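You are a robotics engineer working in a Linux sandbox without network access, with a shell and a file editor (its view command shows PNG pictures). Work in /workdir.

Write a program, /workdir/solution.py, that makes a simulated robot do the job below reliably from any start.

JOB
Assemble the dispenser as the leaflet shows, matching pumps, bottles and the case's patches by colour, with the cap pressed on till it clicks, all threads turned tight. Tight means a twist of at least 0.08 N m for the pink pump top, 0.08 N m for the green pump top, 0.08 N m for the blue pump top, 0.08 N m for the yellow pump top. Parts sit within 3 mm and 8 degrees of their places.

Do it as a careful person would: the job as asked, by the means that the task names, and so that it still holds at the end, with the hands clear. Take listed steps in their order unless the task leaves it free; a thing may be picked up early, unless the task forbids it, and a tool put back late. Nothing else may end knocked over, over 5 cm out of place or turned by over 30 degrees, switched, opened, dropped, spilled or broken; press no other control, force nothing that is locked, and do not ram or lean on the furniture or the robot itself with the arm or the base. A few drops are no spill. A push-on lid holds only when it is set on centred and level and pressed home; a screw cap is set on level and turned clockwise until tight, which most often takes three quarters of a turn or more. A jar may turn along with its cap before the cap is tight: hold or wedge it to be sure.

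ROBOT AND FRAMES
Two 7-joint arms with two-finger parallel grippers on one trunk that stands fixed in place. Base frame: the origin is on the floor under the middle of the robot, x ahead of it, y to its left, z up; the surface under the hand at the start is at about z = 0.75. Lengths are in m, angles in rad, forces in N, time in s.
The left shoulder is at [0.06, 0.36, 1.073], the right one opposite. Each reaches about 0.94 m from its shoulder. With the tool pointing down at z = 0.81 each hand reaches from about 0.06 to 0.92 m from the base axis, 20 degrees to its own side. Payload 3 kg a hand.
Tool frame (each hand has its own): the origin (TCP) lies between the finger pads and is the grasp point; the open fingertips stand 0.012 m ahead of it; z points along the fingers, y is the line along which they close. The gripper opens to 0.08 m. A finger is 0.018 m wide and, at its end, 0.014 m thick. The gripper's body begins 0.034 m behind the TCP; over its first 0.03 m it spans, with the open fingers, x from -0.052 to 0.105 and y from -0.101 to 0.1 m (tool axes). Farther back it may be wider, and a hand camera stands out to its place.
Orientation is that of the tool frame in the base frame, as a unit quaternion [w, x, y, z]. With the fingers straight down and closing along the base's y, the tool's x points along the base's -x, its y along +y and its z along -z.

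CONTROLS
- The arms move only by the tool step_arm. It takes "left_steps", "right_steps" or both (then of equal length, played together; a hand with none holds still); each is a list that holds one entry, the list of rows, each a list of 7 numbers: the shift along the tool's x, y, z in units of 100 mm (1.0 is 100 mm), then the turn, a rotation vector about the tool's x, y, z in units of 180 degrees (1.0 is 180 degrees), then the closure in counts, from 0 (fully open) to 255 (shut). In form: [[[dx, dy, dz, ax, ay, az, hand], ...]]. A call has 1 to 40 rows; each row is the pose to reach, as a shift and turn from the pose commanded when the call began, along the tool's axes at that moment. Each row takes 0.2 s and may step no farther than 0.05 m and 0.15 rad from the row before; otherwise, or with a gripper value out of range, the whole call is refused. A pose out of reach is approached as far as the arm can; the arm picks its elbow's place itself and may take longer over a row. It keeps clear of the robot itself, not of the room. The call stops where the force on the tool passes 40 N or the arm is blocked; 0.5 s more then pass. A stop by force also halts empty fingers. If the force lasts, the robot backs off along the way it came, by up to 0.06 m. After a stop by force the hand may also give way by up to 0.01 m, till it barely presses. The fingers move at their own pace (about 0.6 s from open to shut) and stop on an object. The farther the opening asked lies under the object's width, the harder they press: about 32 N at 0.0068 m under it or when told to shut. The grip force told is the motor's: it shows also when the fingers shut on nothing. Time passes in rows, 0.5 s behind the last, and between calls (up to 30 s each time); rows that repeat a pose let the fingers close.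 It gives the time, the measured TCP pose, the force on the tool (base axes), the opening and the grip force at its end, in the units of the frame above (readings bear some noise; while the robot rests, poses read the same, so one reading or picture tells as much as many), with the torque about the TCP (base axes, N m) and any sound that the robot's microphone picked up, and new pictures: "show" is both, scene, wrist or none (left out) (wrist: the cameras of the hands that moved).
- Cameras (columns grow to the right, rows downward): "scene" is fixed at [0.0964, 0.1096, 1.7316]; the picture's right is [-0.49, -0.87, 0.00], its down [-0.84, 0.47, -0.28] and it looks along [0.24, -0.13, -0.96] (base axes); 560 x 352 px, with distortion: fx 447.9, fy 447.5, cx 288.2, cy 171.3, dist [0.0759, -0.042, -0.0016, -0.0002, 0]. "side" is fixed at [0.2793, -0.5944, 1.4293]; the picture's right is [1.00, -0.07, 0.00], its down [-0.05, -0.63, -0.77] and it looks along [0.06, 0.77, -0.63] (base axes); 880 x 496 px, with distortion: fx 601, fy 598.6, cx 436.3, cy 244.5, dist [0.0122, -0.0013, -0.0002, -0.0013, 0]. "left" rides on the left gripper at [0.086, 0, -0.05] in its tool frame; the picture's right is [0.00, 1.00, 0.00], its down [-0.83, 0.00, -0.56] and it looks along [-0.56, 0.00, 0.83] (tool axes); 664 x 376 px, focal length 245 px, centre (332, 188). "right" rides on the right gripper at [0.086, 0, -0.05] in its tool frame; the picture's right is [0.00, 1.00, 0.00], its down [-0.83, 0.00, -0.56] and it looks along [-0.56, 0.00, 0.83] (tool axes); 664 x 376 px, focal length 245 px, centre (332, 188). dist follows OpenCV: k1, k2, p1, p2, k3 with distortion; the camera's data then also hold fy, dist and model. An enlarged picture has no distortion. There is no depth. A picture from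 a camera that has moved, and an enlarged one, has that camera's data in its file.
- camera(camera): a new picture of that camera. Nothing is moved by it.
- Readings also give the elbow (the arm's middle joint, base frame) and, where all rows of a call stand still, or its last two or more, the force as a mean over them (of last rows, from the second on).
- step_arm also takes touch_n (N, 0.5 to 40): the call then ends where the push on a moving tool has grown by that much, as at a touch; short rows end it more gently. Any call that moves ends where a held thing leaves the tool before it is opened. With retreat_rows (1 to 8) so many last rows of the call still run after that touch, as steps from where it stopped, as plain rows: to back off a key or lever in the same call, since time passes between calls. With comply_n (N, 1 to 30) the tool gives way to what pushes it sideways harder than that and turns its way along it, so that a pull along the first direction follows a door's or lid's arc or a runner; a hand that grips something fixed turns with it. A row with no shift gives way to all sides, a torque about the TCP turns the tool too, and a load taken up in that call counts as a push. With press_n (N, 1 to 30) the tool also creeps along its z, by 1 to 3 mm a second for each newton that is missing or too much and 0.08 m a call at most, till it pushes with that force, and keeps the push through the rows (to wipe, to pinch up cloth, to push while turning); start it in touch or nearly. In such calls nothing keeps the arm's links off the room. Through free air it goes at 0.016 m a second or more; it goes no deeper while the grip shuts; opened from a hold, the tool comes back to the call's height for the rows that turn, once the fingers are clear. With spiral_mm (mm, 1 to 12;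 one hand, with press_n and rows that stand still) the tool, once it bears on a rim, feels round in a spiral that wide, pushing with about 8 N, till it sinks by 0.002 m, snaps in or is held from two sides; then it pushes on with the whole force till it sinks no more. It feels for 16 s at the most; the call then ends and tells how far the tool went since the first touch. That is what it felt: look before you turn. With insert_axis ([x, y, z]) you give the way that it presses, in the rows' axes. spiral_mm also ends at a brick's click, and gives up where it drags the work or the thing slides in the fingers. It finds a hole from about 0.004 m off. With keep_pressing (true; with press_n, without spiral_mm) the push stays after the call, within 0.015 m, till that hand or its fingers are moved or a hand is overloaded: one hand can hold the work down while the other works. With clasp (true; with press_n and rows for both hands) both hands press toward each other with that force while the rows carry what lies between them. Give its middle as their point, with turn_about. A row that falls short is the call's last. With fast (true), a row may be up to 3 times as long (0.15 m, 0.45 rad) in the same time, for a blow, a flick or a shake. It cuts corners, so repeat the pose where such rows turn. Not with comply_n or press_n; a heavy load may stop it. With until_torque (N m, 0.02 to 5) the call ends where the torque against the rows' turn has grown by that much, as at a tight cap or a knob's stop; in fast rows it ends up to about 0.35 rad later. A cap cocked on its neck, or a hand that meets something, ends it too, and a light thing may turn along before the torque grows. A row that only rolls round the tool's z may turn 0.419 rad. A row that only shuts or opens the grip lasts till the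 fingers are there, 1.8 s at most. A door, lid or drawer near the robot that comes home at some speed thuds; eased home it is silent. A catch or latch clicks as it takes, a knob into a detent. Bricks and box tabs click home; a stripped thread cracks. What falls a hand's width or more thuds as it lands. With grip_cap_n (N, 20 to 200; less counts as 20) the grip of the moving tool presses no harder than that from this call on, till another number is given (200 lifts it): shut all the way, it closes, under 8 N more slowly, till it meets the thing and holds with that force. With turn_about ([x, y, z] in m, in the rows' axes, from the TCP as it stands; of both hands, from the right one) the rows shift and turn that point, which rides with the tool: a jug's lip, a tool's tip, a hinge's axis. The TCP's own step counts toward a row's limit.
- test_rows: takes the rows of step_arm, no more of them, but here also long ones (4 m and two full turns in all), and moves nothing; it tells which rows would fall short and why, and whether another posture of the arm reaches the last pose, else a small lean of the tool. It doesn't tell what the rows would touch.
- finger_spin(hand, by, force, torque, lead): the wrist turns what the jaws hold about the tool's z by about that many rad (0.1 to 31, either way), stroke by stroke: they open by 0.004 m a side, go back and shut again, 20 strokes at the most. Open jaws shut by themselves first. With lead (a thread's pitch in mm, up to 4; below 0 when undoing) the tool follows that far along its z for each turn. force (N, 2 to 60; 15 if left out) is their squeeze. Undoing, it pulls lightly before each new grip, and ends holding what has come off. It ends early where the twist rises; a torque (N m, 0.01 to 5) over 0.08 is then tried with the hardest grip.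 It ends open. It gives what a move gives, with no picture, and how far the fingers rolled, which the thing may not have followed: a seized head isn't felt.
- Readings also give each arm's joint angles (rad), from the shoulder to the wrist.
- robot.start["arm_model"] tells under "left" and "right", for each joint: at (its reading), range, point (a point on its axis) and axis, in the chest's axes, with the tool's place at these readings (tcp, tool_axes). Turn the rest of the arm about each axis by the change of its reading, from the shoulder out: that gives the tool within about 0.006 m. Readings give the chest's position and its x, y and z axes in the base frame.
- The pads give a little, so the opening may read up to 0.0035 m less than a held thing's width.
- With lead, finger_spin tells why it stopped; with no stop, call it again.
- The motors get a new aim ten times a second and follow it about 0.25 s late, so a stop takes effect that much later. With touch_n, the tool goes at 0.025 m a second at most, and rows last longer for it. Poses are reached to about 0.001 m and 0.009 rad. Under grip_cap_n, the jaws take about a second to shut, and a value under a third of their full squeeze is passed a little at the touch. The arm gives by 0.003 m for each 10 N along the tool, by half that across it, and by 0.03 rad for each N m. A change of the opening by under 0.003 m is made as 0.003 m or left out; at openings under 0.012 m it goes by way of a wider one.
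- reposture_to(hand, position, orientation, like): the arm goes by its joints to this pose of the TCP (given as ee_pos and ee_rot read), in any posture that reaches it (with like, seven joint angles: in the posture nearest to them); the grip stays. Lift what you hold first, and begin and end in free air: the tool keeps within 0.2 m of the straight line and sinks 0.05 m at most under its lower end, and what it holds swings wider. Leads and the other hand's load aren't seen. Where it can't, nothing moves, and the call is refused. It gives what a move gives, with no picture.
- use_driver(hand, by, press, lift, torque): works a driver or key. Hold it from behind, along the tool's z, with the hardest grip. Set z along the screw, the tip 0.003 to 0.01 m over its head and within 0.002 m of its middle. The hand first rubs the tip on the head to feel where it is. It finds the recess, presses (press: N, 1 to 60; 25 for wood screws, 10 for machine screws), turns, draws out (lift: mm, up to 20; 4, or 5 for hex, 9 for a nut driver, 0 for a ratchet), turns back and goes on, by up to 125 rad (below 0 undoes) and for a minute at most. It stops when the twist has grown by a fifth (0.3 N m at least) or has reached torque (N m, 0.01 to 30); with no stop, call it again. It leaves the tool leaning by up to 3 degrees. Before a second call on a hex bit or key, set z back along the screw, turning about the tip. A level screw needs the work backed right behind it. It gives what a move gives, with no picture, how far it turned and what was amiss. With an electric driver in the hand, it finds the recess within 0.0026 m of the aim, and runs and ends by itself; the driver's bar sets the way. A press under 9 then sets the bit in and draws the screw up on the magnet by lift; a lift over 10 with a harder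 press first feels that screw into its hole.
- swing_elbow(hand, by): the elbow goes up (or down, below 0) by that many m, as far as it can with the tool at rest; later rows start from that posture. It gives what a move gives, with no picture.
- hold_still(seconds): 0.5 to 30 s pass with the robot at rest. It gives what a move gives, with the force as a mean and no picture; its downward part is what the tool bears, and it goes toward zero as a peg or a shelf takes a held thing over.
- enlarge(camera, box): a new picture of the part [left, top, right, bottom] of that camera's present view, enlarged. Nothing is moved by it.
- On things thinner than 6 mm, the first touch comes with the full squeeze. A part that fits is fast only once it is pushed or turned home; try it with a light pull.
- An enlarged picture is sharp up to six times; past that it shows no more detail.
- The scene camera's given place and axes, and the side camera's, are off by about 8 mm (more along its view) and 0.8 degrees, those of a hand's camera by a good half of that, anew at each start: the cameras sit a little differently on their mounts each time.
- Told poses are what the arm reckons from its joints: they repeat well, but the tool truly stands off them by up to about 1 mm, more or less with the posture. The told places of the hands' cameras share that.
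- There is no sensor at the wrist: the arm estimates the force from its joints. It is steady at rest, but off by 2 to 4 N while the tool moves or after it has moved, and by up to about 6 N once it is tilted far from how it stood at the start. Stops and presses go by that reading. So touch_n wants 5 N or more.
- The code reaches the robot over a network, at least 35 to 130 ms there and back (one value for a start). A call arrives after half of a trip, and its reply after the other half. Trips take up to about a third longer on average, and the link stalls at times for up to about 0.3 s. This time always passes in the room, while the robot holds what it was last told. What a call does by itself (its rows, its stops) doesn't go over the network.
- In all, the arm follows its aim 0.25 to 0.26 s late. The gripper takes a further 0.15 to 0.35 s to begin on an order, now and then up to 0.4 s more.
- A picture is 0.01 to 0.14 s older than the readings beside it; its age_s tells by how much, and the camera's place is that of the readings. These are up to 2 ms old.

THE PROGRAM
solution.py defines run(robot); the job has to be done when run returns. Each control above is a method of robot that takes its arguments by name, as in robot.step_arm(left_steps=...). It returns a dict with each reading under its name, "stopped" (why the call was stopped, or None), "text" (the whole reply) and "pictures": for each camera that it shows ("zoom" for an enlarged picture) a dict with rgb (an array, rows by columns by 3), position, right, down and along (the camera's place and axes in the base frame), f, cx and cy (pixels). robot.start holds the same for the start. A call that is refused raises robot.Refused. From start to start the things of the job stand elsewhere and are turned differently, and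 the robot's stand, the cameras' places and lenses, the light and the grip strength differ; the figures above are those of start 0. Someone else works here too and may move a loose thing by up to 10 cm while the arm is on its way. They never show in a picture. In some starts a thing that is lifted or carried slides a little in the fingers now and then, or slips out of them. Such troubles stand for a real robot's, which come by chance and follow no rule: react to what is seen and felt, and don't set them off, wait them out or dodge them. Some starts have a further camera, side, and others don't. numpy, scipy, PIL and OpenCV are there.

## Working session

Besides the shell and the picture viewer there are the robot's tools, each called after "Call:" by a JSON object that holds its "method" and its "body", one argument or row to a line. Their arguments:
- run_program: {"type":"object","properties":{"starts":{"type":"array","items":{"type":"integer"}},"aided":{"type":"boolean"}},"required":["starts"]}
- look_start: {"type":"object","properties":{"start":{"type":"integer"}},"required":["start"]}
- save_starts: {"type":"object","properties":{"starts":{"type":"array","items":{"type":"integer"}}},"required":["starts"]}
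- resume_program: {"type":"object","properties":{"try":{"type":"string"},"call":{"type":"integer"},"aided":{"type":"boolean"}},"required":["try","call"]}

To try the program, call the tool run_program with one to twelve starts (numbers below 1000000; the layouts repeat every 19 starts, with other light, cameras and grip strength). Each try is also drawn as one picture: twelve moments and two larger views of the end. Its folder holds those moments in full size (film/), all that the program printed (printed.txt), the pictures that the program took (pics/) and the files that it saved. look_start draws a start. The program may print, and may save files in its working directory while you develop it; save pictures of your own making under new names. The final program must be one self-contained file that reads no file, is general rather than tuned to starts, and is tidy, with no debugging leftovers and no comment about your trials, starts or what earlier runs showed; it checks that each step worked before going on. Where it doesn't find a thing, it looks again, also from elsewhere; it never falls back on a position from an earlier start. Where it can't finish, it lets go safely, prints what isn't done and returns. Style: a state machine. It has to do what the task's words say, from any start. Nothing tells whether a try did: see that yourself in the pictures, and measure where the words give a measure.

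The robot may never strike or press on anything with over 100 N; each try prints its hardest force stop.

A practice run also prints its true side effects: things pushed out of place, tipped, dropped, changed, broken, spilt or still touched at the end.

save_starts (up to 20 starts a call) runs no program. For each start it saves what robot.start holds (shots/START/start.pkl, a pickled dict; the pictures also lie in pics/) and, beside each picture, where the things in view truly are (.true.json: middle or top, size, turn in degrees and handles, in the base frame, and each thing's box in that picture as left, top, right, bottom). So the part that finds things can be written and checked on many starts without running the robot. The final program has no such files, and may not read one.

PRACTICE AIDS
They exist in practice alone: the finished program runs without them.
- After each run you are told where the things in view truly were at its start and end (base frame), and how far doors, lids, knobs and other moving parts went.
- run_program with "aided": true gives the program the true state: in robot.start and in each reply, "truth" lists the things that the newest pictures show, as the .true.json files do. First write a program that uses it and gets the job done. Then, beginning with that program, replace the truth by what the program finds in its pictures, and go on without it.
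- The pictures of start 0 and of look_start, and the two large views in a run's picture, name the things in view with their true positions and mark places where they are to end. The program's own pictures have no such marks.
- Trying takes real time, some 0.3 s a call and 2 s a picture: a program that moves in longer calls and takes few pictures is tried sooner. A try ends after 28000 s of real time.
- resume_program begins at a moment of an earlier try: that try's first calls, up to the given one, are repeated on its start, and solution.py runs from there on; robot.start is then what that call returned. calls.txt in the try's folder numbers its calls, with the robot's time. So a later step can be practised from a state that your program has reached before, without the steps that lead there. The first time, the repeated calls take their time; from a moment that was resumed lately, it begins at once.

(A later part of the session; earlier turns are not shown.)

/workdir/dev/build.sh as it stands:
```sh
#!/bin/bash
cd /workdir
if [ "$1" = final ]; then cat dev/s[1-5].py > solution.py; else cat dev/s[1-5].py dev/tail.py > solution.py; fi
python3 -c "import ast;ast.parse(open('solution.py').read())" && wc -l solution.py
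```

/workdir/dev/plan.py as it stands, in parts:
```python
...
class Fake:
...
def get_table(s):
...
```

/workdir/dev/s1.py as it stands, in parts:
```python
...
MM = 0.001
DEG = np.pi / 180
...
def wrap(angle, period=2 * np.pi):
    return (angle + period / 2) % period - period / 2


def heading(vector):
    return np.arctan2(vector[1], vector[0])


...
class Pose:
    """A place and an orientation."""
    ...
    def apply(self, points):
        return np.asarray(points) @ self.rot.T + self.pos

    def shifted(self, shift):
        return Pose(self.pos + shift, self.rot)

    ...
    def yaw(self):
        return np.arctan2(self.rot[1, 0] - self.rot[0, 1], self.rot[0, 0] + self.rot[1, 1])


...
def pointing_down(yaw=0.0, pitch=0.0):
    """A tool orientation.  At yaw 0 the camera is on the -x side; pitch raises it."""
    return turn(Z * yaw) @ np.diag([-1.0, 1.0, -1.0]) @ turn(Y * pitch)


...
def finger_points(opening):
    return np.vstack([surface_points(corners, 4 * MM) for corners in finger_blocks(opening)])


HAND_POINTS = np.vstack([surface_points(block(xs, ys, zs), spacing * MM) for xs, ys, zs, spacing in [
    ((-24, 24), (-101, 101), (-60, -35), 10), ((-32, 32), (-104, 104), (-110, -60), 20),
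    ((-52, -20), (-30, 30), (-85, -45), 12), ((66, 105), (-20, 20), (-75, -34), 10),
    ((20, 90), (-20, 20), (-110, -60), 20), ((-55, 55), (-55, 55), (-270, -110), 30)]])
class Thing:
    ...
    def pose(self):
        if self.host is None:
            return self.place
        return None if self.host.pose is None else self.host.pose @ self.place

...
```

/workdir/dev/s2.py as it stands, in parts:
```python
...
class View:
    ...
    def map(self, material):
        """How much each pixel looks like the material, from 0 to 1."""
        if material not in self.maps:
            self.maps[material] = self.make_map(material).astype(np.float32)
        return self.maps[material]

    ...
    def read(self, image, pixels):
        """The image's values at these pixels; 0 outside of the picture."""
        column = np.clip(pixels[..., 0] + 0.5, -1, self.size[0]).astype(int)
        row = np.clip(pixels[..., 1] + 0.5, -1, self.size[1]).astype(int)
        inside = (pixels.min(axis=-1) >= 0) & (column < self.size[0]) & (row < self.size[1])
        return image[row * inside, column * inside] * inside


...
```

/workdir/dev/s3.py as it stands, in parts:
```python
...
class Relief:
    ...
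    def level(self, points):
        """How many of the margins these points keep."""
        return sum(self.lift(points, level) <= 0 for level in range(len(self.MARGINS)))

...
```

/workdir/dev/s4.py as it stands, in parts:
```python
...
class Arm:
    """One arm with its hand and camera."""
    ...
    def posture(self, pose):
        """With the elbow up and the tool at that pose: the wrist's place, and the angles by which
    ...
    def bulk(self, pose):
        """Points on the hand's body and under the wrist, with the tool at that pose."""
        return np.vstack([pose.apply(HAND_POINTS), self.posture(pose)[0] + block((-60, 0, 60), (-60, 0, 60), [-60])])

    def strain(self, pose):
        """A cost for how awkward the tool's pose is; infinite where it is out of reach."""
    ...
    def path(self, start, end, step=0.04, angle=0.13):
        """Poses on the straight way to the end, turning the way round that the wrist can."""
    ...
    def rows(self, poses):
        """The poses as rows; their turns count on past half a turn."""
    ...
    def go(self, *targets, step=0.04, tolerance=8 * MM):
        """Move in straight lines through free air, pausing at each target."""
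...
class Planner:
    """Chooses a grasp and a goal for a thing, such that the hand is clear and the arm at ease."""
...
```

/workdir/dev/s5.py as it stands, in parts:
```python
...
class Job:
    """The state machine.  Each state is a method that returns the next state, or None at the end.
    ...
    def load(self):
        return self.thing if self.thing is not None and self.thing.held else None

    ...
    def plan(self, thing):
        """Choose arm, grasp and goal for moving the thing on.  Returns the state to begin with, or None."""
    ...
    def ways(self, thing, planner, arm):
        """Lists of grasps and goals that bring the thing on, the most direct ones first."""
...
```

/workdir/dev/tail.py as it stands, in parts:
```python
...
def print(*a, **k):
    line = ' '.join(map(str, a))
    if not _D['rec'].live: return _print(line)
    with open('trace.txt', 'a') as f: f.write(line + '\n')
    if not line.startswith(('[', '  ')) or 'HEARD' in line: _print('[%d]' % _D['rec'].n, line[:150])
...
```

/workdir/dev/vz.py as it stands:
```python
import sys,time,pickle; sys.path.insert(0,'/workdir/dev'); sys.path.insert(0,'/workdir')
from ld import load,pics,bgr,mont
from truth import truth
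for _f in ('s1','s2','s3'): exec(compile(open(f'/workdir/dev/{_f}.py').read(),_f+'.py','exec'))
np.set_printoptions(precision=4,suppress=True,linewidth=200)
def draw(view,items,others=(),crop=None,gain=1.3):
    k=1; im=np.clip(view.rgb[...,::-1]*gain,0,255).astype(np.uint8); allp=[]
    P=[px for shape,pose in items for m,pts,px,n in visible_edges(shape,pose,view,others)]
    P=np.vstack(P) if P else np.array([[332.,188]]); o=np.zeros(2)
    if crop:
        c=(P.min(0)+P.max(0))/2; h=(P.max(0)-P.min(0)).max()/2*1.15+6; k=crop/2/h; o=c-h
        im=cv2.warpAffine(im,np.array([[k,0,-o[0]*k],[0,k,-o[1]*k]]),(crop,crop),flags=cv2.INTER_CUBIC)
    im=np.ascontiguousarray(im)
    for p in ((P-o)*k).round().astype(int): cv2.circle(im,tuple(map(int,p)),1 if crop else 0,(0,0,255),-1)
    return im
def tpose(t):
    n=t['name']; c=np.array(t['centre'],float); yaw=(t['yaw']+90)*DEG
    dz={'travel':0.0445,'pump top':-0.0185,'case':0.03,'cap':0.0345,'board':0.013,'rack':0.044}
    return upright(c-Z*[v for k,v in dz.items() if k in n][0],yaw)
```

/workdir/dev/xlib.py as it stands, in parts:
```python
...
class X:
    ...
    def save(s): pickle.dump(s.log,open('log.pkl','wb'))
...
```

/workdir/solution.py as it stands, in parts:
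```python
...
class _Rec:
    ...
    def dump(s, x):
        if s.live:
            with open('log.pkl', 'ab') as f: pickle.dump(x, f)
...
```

```bash
cd /workdir; export OMP_NUM_THREADS=1 OPENBLAS_NUM_THREADS=1; cat > t1.py <<'E'
import sys; A=sys.argv[1:]; sys.argv=sys.argv[:1]
exec(open('/workdir/dev/plan.py').read().split("if __name__")[0])
for s in map(int,A):
    job=Job(Fake()); job.table=table=get_table(s); Arm.reaches=lambda *a:True
    th=table.bottles['green']; pl=Planner(table,th); a=job.arm
    print(s,'bottle',th.pose.pos,heading(th.pose.axis)/DEG,'leaflet',table.leaflet.pose.pos,table.leaflet.pose.yaw/DEG,table.leaflet.margin)
    for grasps,goals in job.ways(th,pl,a):
        print(' way: goals finite',sum(g.cost<np.inf for g in goals),'of',len(goals))
        for g in grasps[:12]:
            t=th.pose@g.tool; w,tw,b,r=a.posture(t)
            print('    ',(g.tool.pos/MM).round(0),'yaw %.0f lean %.0f'%(a.yaw(t)/DEG,180-t.tilt/DEG),'strain %.1f'%a.strain(t),'reach %.3f tw %.2f bend %.2f roll %.2f'%(np.linalg.norm(w-a.shoulder),tw,b,r),'fing',pl.relief.level(t.apply(finger_points(g.opening))),'hand',pl.relief.level(t.apply(HAND_POINTS)),'bulk',pl.relief.level(a.bulk(t)))
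E
python3 t1.py 2 5 4
```

```text
2 bottle [0.4697 0.2713 0.7614] -22.483845770973176 leaflet [0.5044 0.0197 0.75  ] 1.2379711583969626 0.01
 way: goals finite 8 of 8
     [-6.  0. 66.] yaw -22 lean 50 strain 0.1 reach 0.594 tw 0.09 bend 1.51 roll -0.07 fing 0 hand 0 bulk 0
     [-6.  0. 66.] yaw -22 lean 45 strain 0.1 reach 0.575 tw 0.09 bend 1.39 roll -0.07 fing 0 hand 0 bulk 0
     [-6.  0. 66.] yaw -22 lean 41 strain 0.1 reach 0.560 tw 0.08 bend 1.30 roll -0.07 fing 0 hand 0 bulk 0
     [-6.  0. 66.] yaw -22 lean 37 strain 0.1 reach 0.544 tw 0.08 bend 1.21 roll -0.07 fing 0 hand 0 bulk 0
 way: goals finite 120 of 120
     [-6.  0. 66.] yaw -22 lean 50 strain 0.1 reach 0.594 tw 0.09 bend 1.51 roll -0.07 fing 0 hand 0 bulk 0
     [-6.  0. 66.] yaw -22 lean 45 strain 0.1 reach 0.575 tw 0.09 bend 1.39 roll -0.07 fing 0 hand 0 bulk 0
     [-6.  0. 66.] yaw -22 lean 41 strain 0.1 reach 0.560 tw 0.08 bend 1.30 roll -0.07 fing 0 hand 0 bulk 0
     [-6.  0. 66.] yaw -22 lean 37 strain 0.1 reach 0.544 tw 0.08 bend 1.21 roll -0.07 fing 0 hand 0 bulk 0
 way: goals finite 11 of 80
     [-3.  0. 45.] yaw -22 lean 0 strain inf reach 0.389 tw 0.00 bend 0.23 roll -0.16 fing 0 hand 0 bulk 0
     [-3.  0. 45.] yaw -202 lean 0 strain inf reach 0.389 tw 0.00 bend 0.23 roll 2.98 fing 0 hand 0 bulk 0
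     [-3.  0. 25.] yaw -22 lean 0 strain inf reach 0.370 tw 0.00 bend 0.20 roll -0.17 fing 1 hand 0 bulk 0
     [-3.  0. 25.] yaw -202 lean 0 strain inf reach 0.370 tw 0.00 bend 0.20 roll 2.97 fing 1 hand 0 bulk 0
     [-3.  0. 12.] yaw -22 lean 0 strain inf reach 0.358 tw 0.00 bend 0.18 roll -0.17 fing 0 hand 0 bulk 0
     [-3.  0. 12.] yaw -202 lean 0 strain inf reach 0.358 tw 0.00 bend 0.18 roll 2.97 fing 0 hand 0 bulk 0
     [-3.  0. 66.] yaw -22 lean 0 strain inf reach 0.409 tw 0.00 bend 0.27 roll -0.15 fing 0 hand 0 bulk 0
     [-3.  0. 66.] yaw -202 lean 0 strain inf reach 0.409 tw 0.00 bend 0.27 roll 2.99 fing 0 hand 0 bulk 0
 way: goals finite 0 of 72
     [-23.   0.  45.] yaw -22 lean 0 strain inf reach 0.384 tw 0.00 bend 0.28 roll -0.16 fing 0 hand 0 bulk 0
     [-23.   0.  45.] yaw 8 lean 0 strain inf reach 0.384 tw 0.00 bend 0.28 roll 0.36 fing 0 hand 0 bulk 0
     [-23.   0.  45.] yaw 38 lean 0 strain inf reach 0.384 tw 0.00 bend 0.28 roll 0.89 fing 0 hand 0 bulk 0
     [-23.   0.  45.] yaw 68 lean 0 strain inf reach 0.384 tw 0.00 bend 0.28 roll 1.41 fing 0 hand 0 bulk 0
     [-23.   0.  45.] yaw 98 lean 0 strain inf reach 0.384 tw 0.00 bend 0.28 roll 1.93 fing 2 hand 0 bulk 0
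     [-23.   0.  45.] yaw -232 lean 0 strain inf reach 0.384 tw 0.00 bend 0.28 roll 2.46 fing 1 hand 0 bulk 0
     [-23.   0.  45.] yaw -202 lean 0 strain inf reach 0.384 tw 0.00 bend 0.28 roll 2.98 fing 0 hand 0 bulk 0
     [-23.   0.  45.] yaw -172 lean 0 strain inf reach 0.384 tw 0.00 bend 0.28 roll -2.78 fing 0 hand 0 bulk 0
     [-23.   0.  45.] yaw -142 lean 0 strain inf reach 0.384 tw 0.00 bend 0.28 roll -2.26 fing 0 hand 0 bulk 0
     [-23.   0.  45.] yaw -112 lean 0 strain inf reach 0.384 tw 0.00 bend 0.28 roll -1.73 fing 0 hand 0 bulk 0
     [-23.   0.  45.] yaw -82 lean 0 strain inf reach 0.384 tw 0.00 bend 0.28 roll -1.21 fing 2 hand 0 bulk 0
     [-23.   0.  45.] yaw -52 lean 0 strain inf reach 0.384 tw 0.00 bend 0.28 roll -0.69 fing 1 hand 0 bulk 0
5 bottle [0.4235 0.3905 0.7614] 60.978042631970325 leaflet [0.471  0.0938 0.75  ] 0.0361291309627491 0.01
 way: goals finite 4 of 4
     [-6.  0. 66.] yaw 61 lean 50 strain 0.5 reach 0.479 tw 0.52 bend 1.20 roll 0.25 fing 2 hand 0 bulk 0
     [-6.  0. 66.] yaw 61 lean 45 strain 0.5 reach 0.463 tw 0.51 bend 1.10 roll 0.26 fing 2 hand 0 bulk 0
     [-6.  0. 66.] yaw 61 lean 41 strain 0.5 reach 0.451 tw 0.51 bend 1.02 roll 0.27 fing 2 hand 0 bulk 0
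     [-6.  0. 66.] yaw 61 lean 37 strain 0.5 reach 0.438 tw 0.51 bend 0.94 roll 0.28 fing 2 hand 0 bulk 0
 way: goals finite 120 of 120
     [-6.  0. 66.] yaw 61 lean 50 strain 0.5 reach 0.479 tw 0.52 bend 1.20 roll 0.25 fing 2 hand 0 bulk 0
     [-6.  0. 66.] yaw 61 lean 45 strain 0.5 reach 0.463 tw 0.51 bend 1.10 roll 0.26 fing 2 hand 0 bulk 0
     [-6.  0. 66.] yaw 61 lean 41 strain 0.5 reach 0.451 tw 0.51 bend 1.02 roll 0.27 fing 2 hand 0 bulk 0
     [-6.  0. 66.] yaw 61 lean 37 strain 0.5 reach 0.438 tw 0.51 bend 0.94 roll 0.28 fing 2 hand 0 bulk 0
 way: goals finite 29 of 80
     [-3.  0. 45.] yaw 61 lean 0 strain inf reach 0.320 tw 0.00 bend 0.11 roll 0.88 fing 2 hand 4 bulk 4
     [-3.  0. 45.] yaw -119 lean 0 strain inf reach 0.320 tw 0.00 bend 0.11 roll -2.26 fing 2 hand 4 bulk 4
     [-3.  0. 25.] yaw 61 lean 0 strain inf reach 0.308 tw 0.00 bend 0.08 roll 0.93 fing 2 hand 2 bulk 2
     [-3.  0. 25.] yaw -119 lean 0 strain inf reach 0.308 tw 0.00 bend 0.08 roll -2.22 fing 2 hand 4 bulk 4
     [-3.  0. 12.] yaw 61 lean 0 strain inf reach 0.301 tw 0.00 bend 0.07 roll 0.95 fing 1 hand 0 bulk 0
     [-3.  0. 12.] yaw -119 lean 0 strain inf reach 0.301 tw 0.00 bend 0.07 roll -2.19 fing 1 hand 3 bulk 3
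     [-3.  0. 66.] yaw 61 lean 0 strain inf reach 0.333 tw 0.00 bend 0.13 roll 0.84 fing 2 hand 4 bulk 4
     [-3.  0. 66.] yaw -119 lean 0 strain inf reach 0.333 tw 0.00 bend 0.13 roll -2.30 fing 2 hand 4 bulk 4
 way: goals finite 25 of 72
     [-23.   0.  45.] yaw 61 lean 0 strain inf reach 0.314 tw 0.00 bend 0.16 roll 0.88 fing 4 hand 4 bulk 4
     [-23.   0.  45.] yaw 91 lean 0 strain inf reach 0.314 tw 0.00 bend 0.16 roll 1.41 fing 4 hand 3 bulk 3
     [-23.   0.  45.] yaw 121 lean 0 strain inf reach 0.314 tw 0.00 bend 0.16 roll 1.93 fing 4 hand 0 bulk 0
     [-23.   0.  45.] yaw -209 lean 0 strain inf reach 0.314 tw 0.00 bend 0.16 roll 2.46 fing 4 hand 4 bulk 4
     [-23.   0.  45.] yaw -179 lean 0 strain inf reach 0.314 tw 0.00 bend 0.16 roll 2.98 fing 4 hand 4 bulk 4
     [-23.   0.  45.] yaw -149 lean 0 strain inf reach 0.314 tw 0.00 bend 0.16 roll -2.78 fing 4 hand 4 bulk 4
     [-23.   0.  45.] yaw -119 lean 0 strain inf reach 0.314 tw 0.00 bend 0.16 roll -2.26 fing 4 hand 4 bulk 4
     [-23.   0.  45.] yaw -89 lean 0 strain inf reach 0.314 tw 0.00 bend 0.16 roll -1.73 fing 4 hand 3 bulk 3
     [-23.   0.  45.] yaw -59 lean 0 strain inf reach 0.314 tw 0.00 bend 0.16 roll -1.21 fing 4 hand 0 bulk 0
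     [-23.   0.  45.] yaw -29 lean 0 strain inf reach 0.314 tw 0.00 bend 0.16 roll -0.69 fing 4 hand 4 bulk 4
     [-23.   0.  45.] yaw 1 lean 0 strain inf reach 0.314 tw 0.00 bend 0.16 roll -0.16 fing 4 hand 4 bulk 4
     [-23.   0.  45.] yaw 31 lean 0 strain inf reach 0.314 tw 0.00 bend 0.16 roll 0.36 fing 4 hand 0 bulk 0
4 bottle [0.391  0.218  0.7614] 4.4419597510798 leaflet [ 0.4694 -0.0693  0.75  ] 0.1972918423666806 0.01
 way: goals finite 8 of 8
     [-6.  0. 66.] yaw 4 lean 50 strain 0.2 reach 0.522 tw 0.24 bend 1.34 roll 0.14 fing 0 hand 0 bulk 0
     [-6.  0. 66.] yaw 4 lean 45 strain 0.2 reach 0.504 tw 0.24 bend 1.23 roll 0.15 fing 0 hand 0 bulk 0
     [-6.  0. 66.] yaw 4 lean 41 strain 0.2 reach 0.489 tw 0.23 bend 1.14 roll 0.15 fing 0 hand 0 bulk 0
     [-6.  0. 66.] yaw 4 lean 37 strain 0.2 reach 0.474 tw 0.23 bend 1.05 roll 0.16 fing 0 hand 0 bulk 0
 way: goals finite 84 of 84
     [-6.  0. 66.] yaw 4 lean 50 strain 0.2 reach 0.522 tw 0.24 bend 1.34 roll 0.14 fing 0 hand 0 bulk 0
     [-6.  0. 66.] yaw 4 lean 45 strain 0.2 reach 0.504 tw 0.24 bend 1.23 roll 0.15 fing 0 hand 0 bulk 0
     [-6.  0. 66.] yaw 4 lean 41 strain 0.2 reach 0.489 tw 0.23 bend 1.14 roll 0.15 fing 0 hand 0 bulk 0
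     [-6.  0. 66.] yaw 4 lean 37 strain 0.2 reach 0.474 tw 0.23 bend 1.05 roll 0.16 fing 0 hand 0 bulk 0
 way: goals finite 19 of 56
     [-3.  0. 45.] yaw 4 lean 0 strain inf reach 0.329 tw 0.00 bend 0.12 roll 0.43 fing 1 hand 2 bulk 2
     [-3.  0. 45.] yaw -176 lean 0 strain inf reach 0.329 tw 0.00 bend 0.12 roll -2.71 fing 1 hand 2 bulk 2
     [-3.  0. 25.] yaw 4 lean 0 strain inf reach 0.311 tw 0.00 bend 0.09 roll 0.45 fing 1 hand 0 bulk 0
     [-3.  0. 25.] yaw -176 lean 0 strain inf reach 0.311 tw 0.00 bend 0.09 roll -2.69 fing 1 hand 0 bulk 0
     [-3.  0. 12.] yaw 4 lean 0 strain inf reach 0.300 tw 0.00 bend 0.07 roll 0.47 fing 1 hand 0 bulk 0
     [-3.  0. 12.] yaw -176 lean 0 strain inf reach 0.300 tw 0.00 bend 0.07 roll -2.67 fing 1 hand 0 bulk 0
     [-3.  0. 66.] yaw 4 lean 0 strain inf reach 0.347 tw 0.00 bend 0.16 roll 0.41 fing 2 hand 2 bulk 2
     [-3.  0. 66.] yaw -176 lean 0 strain inf reach 0.347 tw 0.00 bend 0.16 roll -2.73 fing 2 hand 2 bulk 2
 way: goals finite 1 of 72
     [-23.   0.  45.] yaw 4 lean 0 strain inf reach 0.323 tw 0.00 bend 0.17 roll 0.43 fing 4 hand 2 bulk 2
     [-23.   0.  45.] yaw 34 lean 0 strain inf reach 0.323 tw 0.00 bend 0.17 roll 0.95 fing 4 hand 0 bulk 0
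     [-23.   0.  45.] yaw 64 lean 0 strain inf reach 0.323 tw 0.00 bend 0.17 roll 1.48 fing 4 hand 0 bulk 0
     [-23.   0.  45.] yaw 94 lean 0 strain inf reach 0.323 tw 0.00 bend 0.17 roll 2.00 fing 4 hand 4 bulk 4
     [-23.   0.  45.] yaw -236 lean 0 strain inf reach 0.323 tw 0.00 bend 0.17 roll 2.52 fing 4 hand 0 bulk 0
     [-23.   0.  45.] yaw -206 lean 0 strain inf reach 0.323 tw 0.00 bend 0.17 roll 3.05 fing 4 hand 0 bulk 0
     [-23.   0.  45.] yaw -176 lean 0 strain inf reach 0.323 tw 0.00 bend 0.17 roll -2.71 fing 4 hand 2 bulk 2
     [-23.   0.  45.] yaw -146 lean 0 strain inf reach 0.323 tw 0.00 bend 0.17 roll -2.19 fing 4 hand 0 bulk 0
     [-23.   0.  45.] yaw -116 lean 0 strain inf reach 0.323 tw 0.00 bend 0.17 roll -1.66 fing 4 hand 2 bulk 2
     [-23.   0.  45.] yaw -86 lean 0 strain inf reach 0.323 tw 0.00 bend 0.17 roll -1.14 fing 4 hand 4 bulk 4
     [-23.   0.  45.] yaw -56 lean 0 strain inf reach 0.323 tw 0.00 bend 0.17 roll -0.62 fing 4 hand 0 bulk 0
     [-23.   0.  45.] yaw -26 lean 0 strain inf reach 0.323 tw 0.00 bend 0.17 roll -0.09 fing 4 hand 0 bulk 0
```

```bash
cd /workdir; cat > dev/e10.py <<'E'

def run(robot):
    import pickle,time
    arm,spare=Arm(robot,'left'),Arm(robot,'right')
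    arm.go(arm.pose.shifted(Z*0.1)); spare.go(spare.pose.shifted(Z*0.1),spare.rest)
    arm.go(Pose([0.42,0.1,1.02],pointing_down()))
    rng=np.random.default_rng(int(abs(robot.start['right_ee_pos'][0])*1e6)); out=[]; t0=time.time()
    while time.time()-t0<330 and len(out)<3000:
        pos=np.array([rng.uniform(0.25,0.68),rng.uniform(-0.42,0.62),rng.choice([0.768,0.82,0.85])])
        pitch=rng.choice([0,0,15,30,45,45,52,-15,-30,-45,-45,-50])
        p=Pose(pos,pointing_down(rng.uniform(-np.pi,np.pi),pitch*DEG))
        if np.linalg.norm(arm.posture(p)[0]-arm.shoulder)>0.76: continue
        poses=[]
        T=(p.shifted(Z*0.1),p)
        for a,b in zip((arm.pose,*T),T): poses+=arm.path(a,b,0.4,0.8)
        try: r=robot.test_rows(left_steps=[arm.rows(poses)])
        except robot.Refused as e: out.append((pos,p.rot,pitch,len(poses),'REFUSED '+str(e),'')); continue
        out.append((pos,p.rot,pitch,len(poses),r.get('left hand would fall short'),r['text']))
    pickle.dump(out,open('reach.pkl','wb')); print(len(out),sum(bool(o[4]) for o in out))
E
cat dev/s1.py dev/s2.py dev/s3.py dev/s4.py dev/e10.py > solution.py; echo "raise_marker=open" >/dev/null
```

```text
(no output)
```

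Call:
{"method": "run_program", "body": {
  "starts": [0,1,2]
}}

```text
start 0: the program ran to its end; ended at 126 s after 939 calls; force stops 0; side effects: none; picture: runs/016_start0/film.png
truly, at the start (base frame, m): dispenser case middle [0.423, 0.054, 0.78], turned -96.0 degrees; pink travel bottle middle [0.406, 0.194, 0.806], turned -101.0 degrees; green travel bottle middle [0.426, 0.3, 0.806], turned -101.0 degrees; blue travel bottle middle [0.427, 0.125, 0.806], turned 100.0 degrees; yellow travel bottle middle [0.416, 0.247, 0.806], turned -101.0 degrees; pink pump top middle [0.379, -0.102, 0.819], turned -93.0 degrees; green pump top middle [0.374, -0.21, 0.819], turned -93.0 degrees; blue pump top middle [0.381, -0.048, 0.819], turned -93.0 degrees; yellow pump top middle [0.376, -0.156, 0.819], turned -93.0 degrees; dispenser cap middle [0.32, 0.217, 0.796], turned -120.0 degrees; hand soap pump middle [0.776, -0.136, 0.937], slid to -0.0 (shut 0.0, open 0.013); dispenser leaflet middle [0.596, 0.068, 0.883], turned -88.0 degrees; hand soap bottle collar middle [0.784, -0.143, 0.836], turned -132.0 degrees; pump rack middle [0.378, -0.129, 0.794], turned -93.0 degrees; crumpled tissue middle [0.672, 0.369, 0.757], its own corners [[0.605, 0.382, 0.76], [0.658, 0.305, 0.758], [0.738, 0.349, 0.756], [0.703, 0.436, 0.755]], 74% lying open; pointed cap middle [0.777, -0.015, 0.841], turned -90.0 degrees
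truly, at the end (base frame, m): dispenser case middle [0.423, 0.054, 0.78], turned -96.0 degrees; pink travel bottle middle [0.406, 0.194, 0.806], turned -101.0 degrees; green travel bottle middle [0.426, 0.3, 0.806], turned -101.0 degrees; blue travel bottle middle [0.427, 0.125, 0.806], turned 100.0 degrees; yellow travel bottle middle [0.416, 0.247, 0.806], turned -101.0 degrees; pink pump top middle [0.379, -0.102, 0.819], turned -93.0 degrees; green pump top middle [0.374, -0.21, 0.819], turned -93.0 degrees; blue pump top middle [0.381, -0.048, 0.819], turned -93.0 degrees; yellow pump top middle [0.376, -0.156, 0.819], turned -93.0 degrees; dispenser cap middle [0.32, 0.217, 0.796], turned -120.0 degrees; dispenser leaflet middle [0.596, 0.068, 0.883], turned -88.0 degrees; bottle board middle [0.371, 0.228, 0.763], turned -101.0 degrees; pump rack middle [0.378, -0.129, 0.794], turned -93.0 degrees; right desk drawer middle [0.44, 0.047, 0.649], slid to 0.0 (shut 0.0, open 0.35); pointed cap middle [0.777, -0.015, 0.841], turned -90.0 degrees; round cap middle [0.783, -0.05, 0.829], turned -82.0 degrees
truly, parts that move: hand soap pump slides from 0 (shut) to 13 (open) mm: -0 at the start, -0 to -0 on the way, -0 at the end; right desk drawer slides from 0 (shut) to 350 (open) mm: 0 at the start, 0 to 0 on the way, 0 at the end
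936 101

start 1: the program ran to its end; ended at 84 s after 1112 calls; force stops 0; side effects: none; picture: runs/016_start1/film.png
truly, at the start (base frame, m): dispenser case middle [0.464, -0.026, 0.78], turned -87.0 degrees; pink travel bottle middle [0.512, 0.146, 0.806], turned 127.0 degrees; green travel bottle middle [0.472, 0.368, 0.762], turned 2.0 degrees; blue travel bottle middle [0.509, 0.076, 0.806], turned -152.0 degrees; yellow travel bottle middle [0.48, 0.207, 0.806], turned -90.0 degrees; pink pump top middle [0.489, -0.173, 0.819], turned -92.0 degrees; green pump top middle [0.486, -0.281, 0.819], turned -92.0 degrees; blue pump top middle [0.491, -0.119, 0.819], turned -92.0 degrees; yellow pump top middle [0.488, -0.227, 0.819], turned -92.0 degrees; dispenser cap middle [0.367, 0.214, 0.796], turned 76.0 degrees; hand soap pump middle [0.826, -0.186, 0.937], slid to -0.0 (shut 0.0, open 0.013); dispenser leaflet middle [0.659, -0.109, 0.883], turned -90.0 degrees; bottle board middle [0.44, 0.18, 0.763], turned -90.0 degrees; pump rack middle [0.489, -0.2, 0.794], turned -92.0 degrees; hand soap bottle middle [0.834, -0.193, 0.828], turned -132.0 degrees; round cap middle [0.833, -0.1, 0.829], turned -82.0 degrees
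truly, at the end (base frame, m): dispenser case middle [0.464, -0.026, 0.78], turned -87.0 degrees; pink travel bottle middle [0.512, 0.146, 0.806], turned 127.0 degrees; green travel bottle middle [0.472, 0.368, 0.762], turned 2.0 degrees; blue travel bottle middle [0.509, 0.076, 0.806], turned -152.0 degrees; yellow travel bottle middle [0.48, 0.207, 0.806], turned -90.0 degrees; pink pump top middle [0.489, -0.173, 0.819], turned -92.0 degrees; green pump top middle [0.486, -0.281, 0.819], turned -92.0 degrees; blue pump top middle [0.491, -0.119, 0.819], turned -92.0 degrees; yellow pump top middle [0.488, -0.227, 0.819], turned -92.0 degrees; dispenser cap middle [0.367, 0.214, 0.796], turned 76.0 degrees; bottle board middle [0.44, 0.18, 0.763], turned -90.0 degrees; dispenser leaflet middle [0.659, -0.109, 0.883], turned -90.0 degrees; pump rack middle [0.489, -0.2, 0.794], turned -92.0 degrees; right desk drawer middle [0.49, -0.003, 0.649], slid to 0.0 (shut 0.0, open 0.35)
truly, parts that move: hand soap pump slides from 0 (shut) to 13 (open) mm: -0 at the start, -0 to -0 on the way, -0 at the end; right desk drawer slides from 0 (shut) to 350 (open) mm: 0 at the start, 0 to 0 on the way, 0 at the end
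1109 100

start 2: the program ran to its end; ended at 61 s after 1107 calls; force stops 0; side effects: none; picture: runs/016_start2/film.png
truly, at the start (base frame, m): dispenser case middle [0.436, 0.008, 0.78], turned -63.0 degrees; pink travel bottle middle [0.41, 0.154, 0.806], turned -98.0 degrees; green travel bottle middle [0.511, 0.255, 0.762], turned 176.0 degrees; blue travel bottle middle [0.372, 0.085, 0.806], turned -153.0 degrees; yellow travel bottle middle [0.417, 0.207, 0.806], turned -98.0 degrees; pink pump top middle [0.406, -0.152, 0.819], turned -84.0 degrees; green pump top middle [0.417, -0.26, 0.819], turned -84.0 degrees; blue pump top middle [0.401, -0.099, 0.819], turned -84.0 degrees; yellow pump top middle [0.412, -0.206, 0.819], turned -84.0 degrees; dispenser cap middle [0.313, 0.164, 0.796], turned 8.0 degrees; pump rack middle [0.409, -0.179, 0.794], turned -84.0 degrees; hand soap pump middle [0.776, -0.186, 0.937], slid to -0.0 (shut 0.0, open 0.013); hand soap bottle collar middle [0.784, -0.193, 0.836], turned -132.0 degrees; hand soap bottle middle [0.784, -0.193, 0.828], turned -132.0 degrees; dispenser leaflet middle [0.6, 0.022, 0.883], turned -89.0 degrees; crumpled tissue middle [0.672, 0.319, 0.757], its own corners [[0.605, 0.332, 0.76], [0.658, 0.255, 0.758], [0.738, 0.299, 0.756], [0.703, 0.386, 0.755]], 74% lying open
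truly, at the end (base frame, m): dispenser case middle [0.436, 0.008, 0.78], turned -63.0 degrees; pink travel bottle middle [0.41, 0.154, 0.806], turned -98.0 degrees; green travel bottle middle [0.511, 0.255, 0.762], turned 176.0 degrees; blue travel bottle middle [0.372, 0.085, 0.806], turned -153.0 degrees; yellow travel bottle middle [0.417, 0.207, 0.806], turned -98.0 degrees; pink pump top middle [0.406, -0.152, 0.819], turned -84.0 degrees; green pump top middle [0.417, -0.26, 0.819], turned -84.0 degrees; blue pump top middle [0.401, -0.099, 0.819], turned -84.0 degrees; yellow pump top middle [0.412, -0.206, 0.819], turned -84.0 degrees; dispenser cap middle [0.313, 0.164, 0.796], turned 8.0 degrees; dispenser leaflet middle [0.6, 0.022, 0.883], turned -89.0 degrees; bottle board middle [0.374, 0.186, 0.763], turned -98.0 degrees; pump rack middle [0.409, -0.179, 0.794], turned -84.0 degrees; right desk drawer middle [0.44, -0.003, 0.649], slid to 0.0 (shut 0.0, open 0.35); crumpled tissue middle [0.672, 0.319, 0.757], its own corners [[0.605, 0.332, 0.76], [0.658, 0.255, 0.758], [0.738, 0.299, 0.756], [0.703, 0.386, 0.755]], 74% lying open
truly, parts that move: hand soap pump slides from 0 (shut) to 13 (open) mm: -0 at the start, -0 to -0 on the way, -0 at the end; right desk drawer slides from 0 (shut) to 350 (open) mm: 0 at the start, 0 to 0 on the way, 0 at the end
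1104 127
```

```bash
cd /workdir; export OMP_NUM_THREADS=1 OPENBLAS_NUM_THREADS=1; dev/build.sh; cat > t2.py <<'E'
import sys; sys.argv=sys.argv[:1]
exec(open('/workdir/dev/plan.py').read().split("if __name__")[0])
D=sum([pickle.load(open(f'/workdir/runs/016_start{s}/reach.pkl','rb')) for s in (0,1,2)],[])
a=Arm(Fake(),'left')
from collections import Counter
import re
print(Counter(re.sub(r'[-\d.]+','#',str(d[4]))[:230] for d in D).most_common(12))
R=[]
for pos,rot,pitch,n,short,text in D:
    p=Pose(pos,rot); w,tw,b,r=a.posture(p); pr=a.yaw(p)-heading(pos-a.shoulder); r=pr+wrap(r-pr)
    R.append((np.linalg.norm(w-a.shoulder),tw,b,r-a.roll_middle,pr-a.roll_middle,pitch,180-p.tilt/DEG,np.linalg.norm((pos-a.shoulder)[:2]),bool(short),a.strain(p)<np.inf))
R=np.array(R,float); np.save('/tmp/R.npy',R)
print('model ok: n',(R[:,9]>0).sum(),'short',R[R[:,9]>0,8].sum(),' model no: n',(R[:,9]==0).sum(),'short',R[R[:,9]==0,8].sum())
def hist(col,edges,m,name):
    print(name,' '.join('%.2f:%d/%d'%(lo,R[m&(R[:,col]>=lo)&(R[:,col]<hi),8].sum(),(m&(R[:,col]>=lo)&(R[:,col]<hi)).sum()) for lo,hi in zip(edges,edges[1:])))
all_=np.ones(len(R),bool)
hist(0,np.r_[0.1:0.34:0.03,0.4,0.5,0.6,0.66:0.77:0.01],all_,'reach')
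m=(R[:,0]>0.23)&(R[:,0]<0.70)
hist(1,np.arange(0,3.3,0.2),m,'twist'); hist(2,np.arange(0,2.2,0.15),m,'bend'); hist(3,np.arange(-4.4,4.5,0.2),m,'roll'); hist(4,np.arange(-3.2,3.3,0.2),m,'plain')
E
python3 t2.py
```

```text
1963 solution.py
[('None', 2821), ('row #, # (row #: the arm is stretched; short by # m and # rad; no clear posture reaches the last pose from here; it does with the tool turned by [#, #, #] rad about the base axes)', 83), ('row #, # (row #: joint #, # at its end (# is at the shoulder); short by # m and # rad; another posture of the arm reaches the last pose)', 34), ('row #, # (row #: joint # at its end (# is at the shoulder); short by # m and # rad; another posture of the arm reaches the last pose)', 22), ('row #, # (row #: the arm is stretched; short by # m and # rad; no clear posture reaches the last pose from here)', 22), ("row #, # (row #: the arm would meet the robot's body; short by # m and # rad; another posture of the arm reaches the last pose)", 17), ('row #, #, # (row #: joint # at its end (# is at the shoulder); short by # m and # rad; another posture of the arm reaches the last pose)', 15), ('row #, # (row #: the arm would meet the other arm; short by # m and # rad; no clear posture reaches the last pose from here; it does with the tool turned by [#, #, #] rad about the base axes)', 12), ('row #, # (row #: joint # at its end (# is at the shoulder); short by # m and # rad; no clear posture reaches the last pose from here; it does with the tool turned by [#, #, #] rad about the base axes)', 9), ('row # (row #: joint #, # at its end (# is at the shoulder); short by # m and # rad; another posture of the arm reaches the last pose)', 9), ("row # (row #: the arm would meet the robot's body; short by # m and # rad; no clear posture reaches the last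 pose from here; it does with the tool turned by [#, #, #] rad about the base axes)", 8), ('row #, #, # (row #: joint #, # at its end (# is at the shoulder); short by # m and # rad; another posture of the arm reaches the last pose)', 8)]
model ok: n 1739 short 29.0  model no: n 1410 short 299.0
reach 0.10:4/4 0.13:8/8 0.16:27/38 0.19:25/43 0.22:22/57 0.25:36/123 0.28:22/146 0.31:13/177 0.34:11/389 0.40:2/713 0.50:11/674 0.60:10/355 0.66:4/55 0.67:1/45 0.68:2/39 0.69:1/55 0.70:3/52 0.71:4/45 0.72:27/35 0.73:42/43 0.74:32/32 0.75:21/21
twist 0.00:14/817 0.20:7/357 0.40:9/296 0.60:7/272 0.80:8/209 1.00:11/181 1.20:8/142 1.40:1/105 1.60:8/79 1.80:7/67 2.00:11/67 2.20:3/39 2.40:6/52 2.60:4/44 2.80:8/43 3.00:18/35
bend 0.00:13/79 0.15:29/325 0.30:5/351 0.45:10/374 0.60:18/357 0.75:27/358 0.90:12/296 1.05:7/229 1.20:3/175 1.35:4/119 1.50:1/80 1.65:1/47 1.80:0/14 1.95:0/1
roll -4.40:0/5 -4.20:2/4 -4.00:0/3 -3.80:0/7 -3.60:0/7 -3.40:0/5 -3.20:1/15 -3.00:0/22 -2.80:1/68 -2.60:4/76 -2.40:17/145 -2.20:15/150 -2.00:1/132 -1.80:4/92 -1.60:0/78 -1.40:0/67 -1.20:1/52 -1.00:2/54 -0.80:1/45 -0.60:2/60 -0.40:2/50 -0.20:1/63 0.00:6/108 0.20:3/109 0.40:0/147 0.60:8/114 0.80:3/111 1.00:1/108 1.20:1/119 1.40:0/89 1.60:1/67 1.80:1/48 2.00:2/37 2.20:0/32 2.40:0/31 2.60:3/39 2.80:4/44 3.00:7/78 3.20:1/76 3.40:1/86 3.60:2/50 3.80:12/31 4.00:0/0 4.20:0/0
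plain -3.20:6/54 -3.00:7/93 -2.80:3/72 -2.60:8/77 -2.40:10/95 -2.20:2/98 -2.00:7/98 -1.80:3/86 -1.60:3/73 -1.40:1/89 -1.20:5/86 -1.00:6/99 -0.80:6/87 -0.60:2/106 -0.40:5/94 -0.20:5/102 0.00:3/95 0.20:3/83 0.40:2/93 0.60:6/83 0.80:6/80 1.00:4/92 1.20:2/81 1.40:2/86 1.60:6/105 1.80:2/92 2.00:3/86 2.20:2/98 2.40:3/80 2.60:4/108 2.80:1/69 3.00:2/65
```

```bash
cd /workdir; cat > t3.py <<'E'
import numpy as np,pickle,re
R=np.load('/tmp/R.npy')
D=sum([pickle.load(open(f'/workdir/runs/016_start{s}/reach.pkl','rb')) for s in (0,1,2)],[])
u=R[:,2]*np.cos(R[:,1]); v=R[:,2]*np.sin(R[:,1])
def tab(a,ea,b,eb,m,na,nb):
    print(na,'\\',nb,' '.join('%7.2f'%x for x in eb[:-1]))
    for lo,hi in zip(ea,ea[1:]):
        print('%8.2f     '%lo,' '.join('%3d/%-3d'%(R[k,8].sum(),k.sum()) if k.sum() else '       ' for l2,h2 in zip(eb,eb[1:]) for k in [m&(a>=lo)&(a<hi)&(b>=l2)&(b<h2)]))
m=(R[:,0]<0.7)&(abs(R[:,4])<2.7)
tab(u,np.arange(-1.2,0.9,0.15),R[:,0],[.15,.19,.22,.25,.28,.31,.34,.4,.5,.7],m,'inplane','reach')
tab(u,np.arange(-1.2,0.9,0.15),v,np.arange(0,1.1,.15),m&(R[:,0]>0.28),'inplane','lateral')
m2=(R[:,0]>0.31)&(R[:,0]<0.715)&(abs(R[:,4])<2.75)&(u>-0.45)&(R[:,8]>0)
for i in np.where(m2)[0][:45]:
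    print(D[i][0].round(2),'reach %.2f tw %.1f b %.2f roll %.1f plain %.1f pitch %d'%tuple(R[i,:6]),re.sub(r'\(1 is at the shoulder\)|posture.*','',str(D[i][4]))[:95])
print(m2.sum())
E
python3 t3.py
```

```text
inplane \ reach    0.15    0.19    0.22    0.25    0.28    0.31    0.34    0.40    0.50
   -1.20        1/1                                                                  
   -1.05                1/1             1/1                                          
   -0.90        1/1     2/2     2/2     2/4             2/2     1/1                  
   -0.75        1/1     3/3     1/1     7/9     3/3     1/4     2/4     0/1          
   -0.60        2/2     5/5     2/2     1/9     1/4     0/11    0/10    0/13    0/2  
   -0.45        5/5     1/1     1/1     2/4     2/15    0/4     0/16    0/29    0/5  
   -0.30        3/3     2/2     1/1     5/7     1/6     0/8     0/18    0/37    1/26 
   -0.15        2/2     1/1     3/3     9/10    4/12    1/8     0/14    0/30    0/37 
   -0.00        5/9     3/6     1/1     4/15    3/20    6/23    0/31    0/53    3/67 
    0.15        2/2     1/8     2/11    1/20    0/21    1/30    6/71    0/85    2/85 
    0.30        2/7     2/7     0/16    1/20    0/17    1/25    0/65    0/84    1/67 
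    0.45                        0/4     0/5     1/12    0/9     1/33    0/98    2/110
    0.60        0/1             3/3     0/5     0/9     0/7     0/24    0/56    4/133
    0.75                                1/3     0/6     1/11    0/24    0/25    6/130
inplane \ lateral    0.00    0.15    0.30    0.45    0.60    0.75    0.90
   -1.20                                                             
   -1.05                                                             
   -0.90        3/3                                                  
   -0.75        5/6     1/5     0/1                                  
   -0.60        1/14    0/9     0/14    0/3                          
   -0.45        0/17    0/23    0/9     1/14    0/4     1/2          
   -0.30        1/26    0/18    1/20    0/12    0/13    0/6          
   -0.15        5/24    0/14    0/15    0/20    0/18    0/9     0/1  
   -0.00        8/67    0/34    0/25    2/23    1/24    1/19    0/2  
    0.15        8/140   0/59    0/12    0/22    1/15    0/40    0/4  
    0.30        0/120   0/35    0/4     0/31    1/7     1/48    0/13 
    0.45        0/111   0/51    0/3     1/27    1/7     2/50    0/13 
    0.60        0/76    1/52    0/6     0/30    0/18    1/38    2/9  
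    0.75        0/56    3/30    0/14    2/30    0/19    1/30    1/17 
[0.3  0.52 0.85] reach 0.32 tw 0.1 b 0.17 roll -2.5 plain -2.4 pitch 15 row 4, 5 (row 4: joint 2, 4 at its end ; short by 0.079 m and 0.471 rad; another 
[ 0.31 -0.36  0.77] reach 0.71 tw 0.8 b 1.30 roll 2.9 plain 2.4 pitch -45 row 2, 3 (row 2: the arm would meet the other arm; short by 0.072 m and 0.122 rad; no clear 
[0.28 0.24 0.77] reach 0.35 tw 0.0 b 0.18 roll 1.7 plain 1.7 pitch 0 row 1, 2 (row 1: joint 4 at its end ; short by 0.01 m and 0.017 rad; another 
[0.29 0.24 0.77] reach 0.36 tw 0.0 b 0.18 roll -1.8 plain -1.8 pitch 0 row 4 (row 4: joint 4 at its end ; short by 0.005 m and 0.052 rad; another 
[0.27 0.54 0.77] reach 0.38 tw 0.0 b 0.23 roll -2.6 plain -2.6 pitch 0 row 4, 5 (row 4: joint 4, 7 at its end ; short by 0.062 m and 0.332 rad; another 
[0.31 0.56 0.77] reach 0.36 tw 0.9 b 0.89 roll -2.2 plain -1.1 pitch -45 row 2, 3, 4 (row 2: joint 4 at its end ; short by 0.099 m and 0.297 rad; another 
[0.34 0.34 0.77] reach 0.38 tw 0.0 b 0.24 roll -2.0 plain -2.0 pitch 0 row 5 (row 5: joint 3, 7 at its end ; short by 0.01 m and 0.0 rad; another 
[ 0.28 -0.26  0.85] reach 0.58 tw 1.0 b 1.04 roll -0.1 plain -0.9 pitch 45 row 5, 6 (row 5: the arm would meet the other arm; short by 0.028 m and 0.227 rad; no clear 
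[0.26 0.3  0.77] reach 0.31 tw 0.0 b 0.10 roll 1.4 plain 1.4 pitch 0 row 1, 2 (row 1: joint 2, 4 at its end ; short by 0.062 m and 0.07 rad; another 
[ 0.26 -0.29  0.82] reach 0.63 tw 0.9 b 1.20 roll 3.1 plain 2.3 pitch -50 row 2, 3 (row 2: the arm would meet the other arm; short by 0.082 m and 0.175 rad; no clear 
[0.27 0.26 0.77] reach 0.34 tw 0.0 b 0.15 roll -2.6 plain -2.6 pitch 0 row 5, 6 (row 5: joint 4, 7 at its end ; short by 0.036 m and 0.489 rad; another 
[0.27 0.51 0.77] reach 0.36 tw 0.0 b 0.19 roll -1.9 plain -1.9 pitch 0 row 3, 4 (row 3: joint 2, 4 at its end ; short by 0.114 m and 0.489 rad; another 
[ 0.3  -0.26  0.85] reach 0.68 tw 0.5 b 1.63 roll 0.1 plain -0.2 pitch 45 row 4, 5 (row 4: the arm would meet the other arm; short by 0.021 m and 0.122 rad; no clear 
[ 0.28 -0.18  0.85] reach 0.52 tw 1.0 b 0.98 roll 3.2 plain 2.2 pitch -45 row 2, 3 (row 2: the arm would meet the other arm; short by 0.012 m and 0.035 rad; no clear 
[0.31 0.27 0.77] reach 0.37 tw 0.0 b 0.20 roll -2.4 plain -2.4 pitch 0 row 5, 6 (row 5: the arm would meet the robot's body; short by 0.02 m and 0.279 rad; another 
[ 0.28 -0.3   0.82] reach 0.63 tw 0.6 b 1.03 roll -0.2 plain -0.7 pitch 30 row 5, 6 (row 5: the arm would meet the other arm; short by 0.041 m and 0.262 rad; another 
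[0.33 0.5  0.77] reach 0.33 tw 1.0 b 0.85 roll -2.2 plain -0.9 pitch -45 row 2, 3 (row 2: joint 4 at its end ; short by 0.068 m and 0.227 rad; another 
[ 0.27 -0.16  0.85] reach 0.59 tw 0.6 b 1.47 roll 0.2 plain -0.3 pitch 52 row 4, 5 (row 4: the arm would meet the other arm; short by 0.02 m and 0.157 rad; another 
[ 0.27 -0.34  0.77] reach 0.65 tw 1.3 b 0.12 roll -1.0 plain -2.2 pitch 45 row 8 (row 8: the arm would meet the robot's body; short by 0.044 m and 0.0 rad; no clear 
[0.29 0.33 0.77] reach 0.33 tw 0.0 b 0.14 roll -0.2 plain -0.2 pitch 0 row 2, 3 (row 2: joint 4 at its end ; short by 0.045 m and 0.175 rad; another 
[0.26 0.48 0.77] reach 0.33 tw 0.0 b 0.14 roll -0.7 plain -0.7 pitch 0 row 2, 3 (row 2: joint 2, 4 at its end ; short by 0.142 m and 0.297 rad; another 
[ 0.3  -0.35  0.85] reach 0.61 tw 1.4 b 0.68 roll 2.8 plain 1.6 pitch -50 row 2, 3 (row 2: the arm would meet the other arm; short by 0.041 m and 0.087 rad; no clear 
[ 0.27 -0.39  0.85] reach 0.69 tw 0.9 b 1.17 roll 2.8 plain 2.2 pitch -45 row 2, 3 (row 2: the arm would meet the other arm; short by 0.1 m and 0.157 rad; no clear 
[ 0.28 -0.4   0.85] reach 0.68 tw 0.3 b 0.88 roll 1.9 plain 1.7 pitch -15 row 3 (row 3: the arm would meet the other arm; short by 0.083 m and 0.0 rad; another 
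[0.26 0.58 0.77] reach 0.40 tw 0.3 b 1.11 roll -2.3 plain -1.9 pitch -50 row 2, 3, 4, 5 (row 2: joint 2, 4 at its end ; short by 0.053 m and 0.192 rad; another 
[ 0.28 -0.18  0.77] reach 0.57 tw 1.0 b 1.14 roll 0.2 plain -0.7 pitch 52 row 5, 6 (row 5: the arm would meet the other arm; short by 0.039 m and 0.332 rad; no clear 
[ 0.27 -0.27  0.82] reach 0.58 tw 0.8 b 0.74 roll 2.8 plain 2.1 pitch -30 row 2, 3 (row 2: the arm would meet the other arm; short by 0.007 m and 0.0 rad; no clear 
[ 0.26 -0.26  0.77] reach 0.59 tw 0.4 b 0.72 roll 2.8 plain 2.5 pitch -15 row 3 (row 3: the arm would meet the robot's body; short by 0.04 m and 0.0 rad; no clear 
[0.26 0.61 0.77] reach 0.41 tw 0.4 b 1.11 roll -2.2 plain -1.7 pitch -50 row 2, 3, 4, 5 (row 2: joint 4 at its end ; short by 0.066 m and 0.209 rad; another 
[0.32 0.6  0.85] reach 0.32 tw 2.4 b 0.12 roll -1.8 plain 0.6 pitch -30 row 2, 3 (row 2: joint 2, 4 at its end ; short by 0.192 m and 0.297 rad; another 
[ 0.27 -0.28  0.82] reach 0.67 tw 0.3 b 1.39 roll 0.2 plain -0.0 pitch 30 row 4, 5 (row 4: the arm would meet the other arm; short by 0.032 m and 0.175 rad; no clear 
[ 0.25 -0.39  0.77] reach 0.70 tw 0.1 b 0.20 roll 0.9 plain 0.8 pitch -45 row 4 (row 4: the arm would meet the robot's body; short by 0.072 m and 0.0 rad; no clear 
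[ 0.29 -0.28  0.77] reach 0.62 tw 0.3 b 0.86 roll 2.9 plain 2.7 pitch -15 row 2 (row 2: the arm would meet the other arm; short by 0.012 m and 0.017 rad; another 
[ 0.31 -0.26  0.77] reach 0.63 tw 0.6 b 1.05 roll 3.1 plain 2.7 pitch -30 row 2, 3 (row 2: the arm would meet the other arm; short by 0.021 m and 0.052 rad; another 
[ 0.37 -0.24  0.85] reach 0.64 tw 0.8 b 1.28 roll 3.1 plain 2.5 pitch -45 row 2 (row 2: the arm would meet the other arm; short by 0.005 m and 0.017 rad; another 
[ 0.26 -0.27  0.77] reach 0.58 tw 1.3 b 0.79 roll 3.1 plain 1.9 pitch -45 row 2, 3 (row 2: the arm would meet the other arm; short by 0.059 m and 0.122 rad; no clear 
[ 0.25 -0.3   0.77] reach 0.58 tw 2.2 b 0.42 roll 0.2 plain -2.0 pitch 52 row 6, 7, 8 (row 6: the arm would meet the other arm; short by 0.055 m and 0.541 rad; no clear 
[ 0.36 -0.26  0.77] reach 0.67 tw 0.8 b 1.32 roll 3.1 plain 2.5 pitch -50 row 3 (row 3: the arm would meet the robot's body; short by 0.01 m and 0.0 rad; no clear 
[0.27 0.47 0.77] reach 0.33 tw 0.3 b 0.91 roll -2.3 plain -1.9 pitch -45 row 2, 3 (row 2: joint 4 at its end ; short by 0.004 m and 0.017 rad; another 
[0.36 0.47 0.77] reach 0.31 tw 1.5 b 0.79 roll -2.2 plain -0.5 pitch -45 row 2, 3 (row 2: joint 4 at its end ; short by 0.04 m and 0.122 rad; another 
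[ 0.26 -0.35  0.85] reach 0.60 tw 1.4 b 0.52 roll -0.4 plain -1.6 pitch 45 row 5, 6, 7 (row 5: the arm would meet the other arm; short by 0.004 m and 0.035 rad; no clear 
[0.25 0.45 0.77] reach 0.32 tw 0.0 b 0.12 roll -0.9 plain -0.9 pitch 0 row 2, 3 (row 2: joint 2, 4 at its end ; short by 0.137 m and 0.401 rad; another 
[ 0.32 -0.26  0.85] reach 0.57 tw 1.1 b 0.90 roll 3.0 plain 2.0 pitch -45 row 2, 3 (row 2: the arm would meet the other arm; short by 0.013 m and 0.035 rad; another 
[ 0.33 -0.2   0.85] reach 0.66 tw 0.6 b 1.66 roll 0.2 plain -0.2 pitch 52 row 4 (row 4: the arm would meet the other arm; short by 0.008 m and 0.052 rad; another 
44
```

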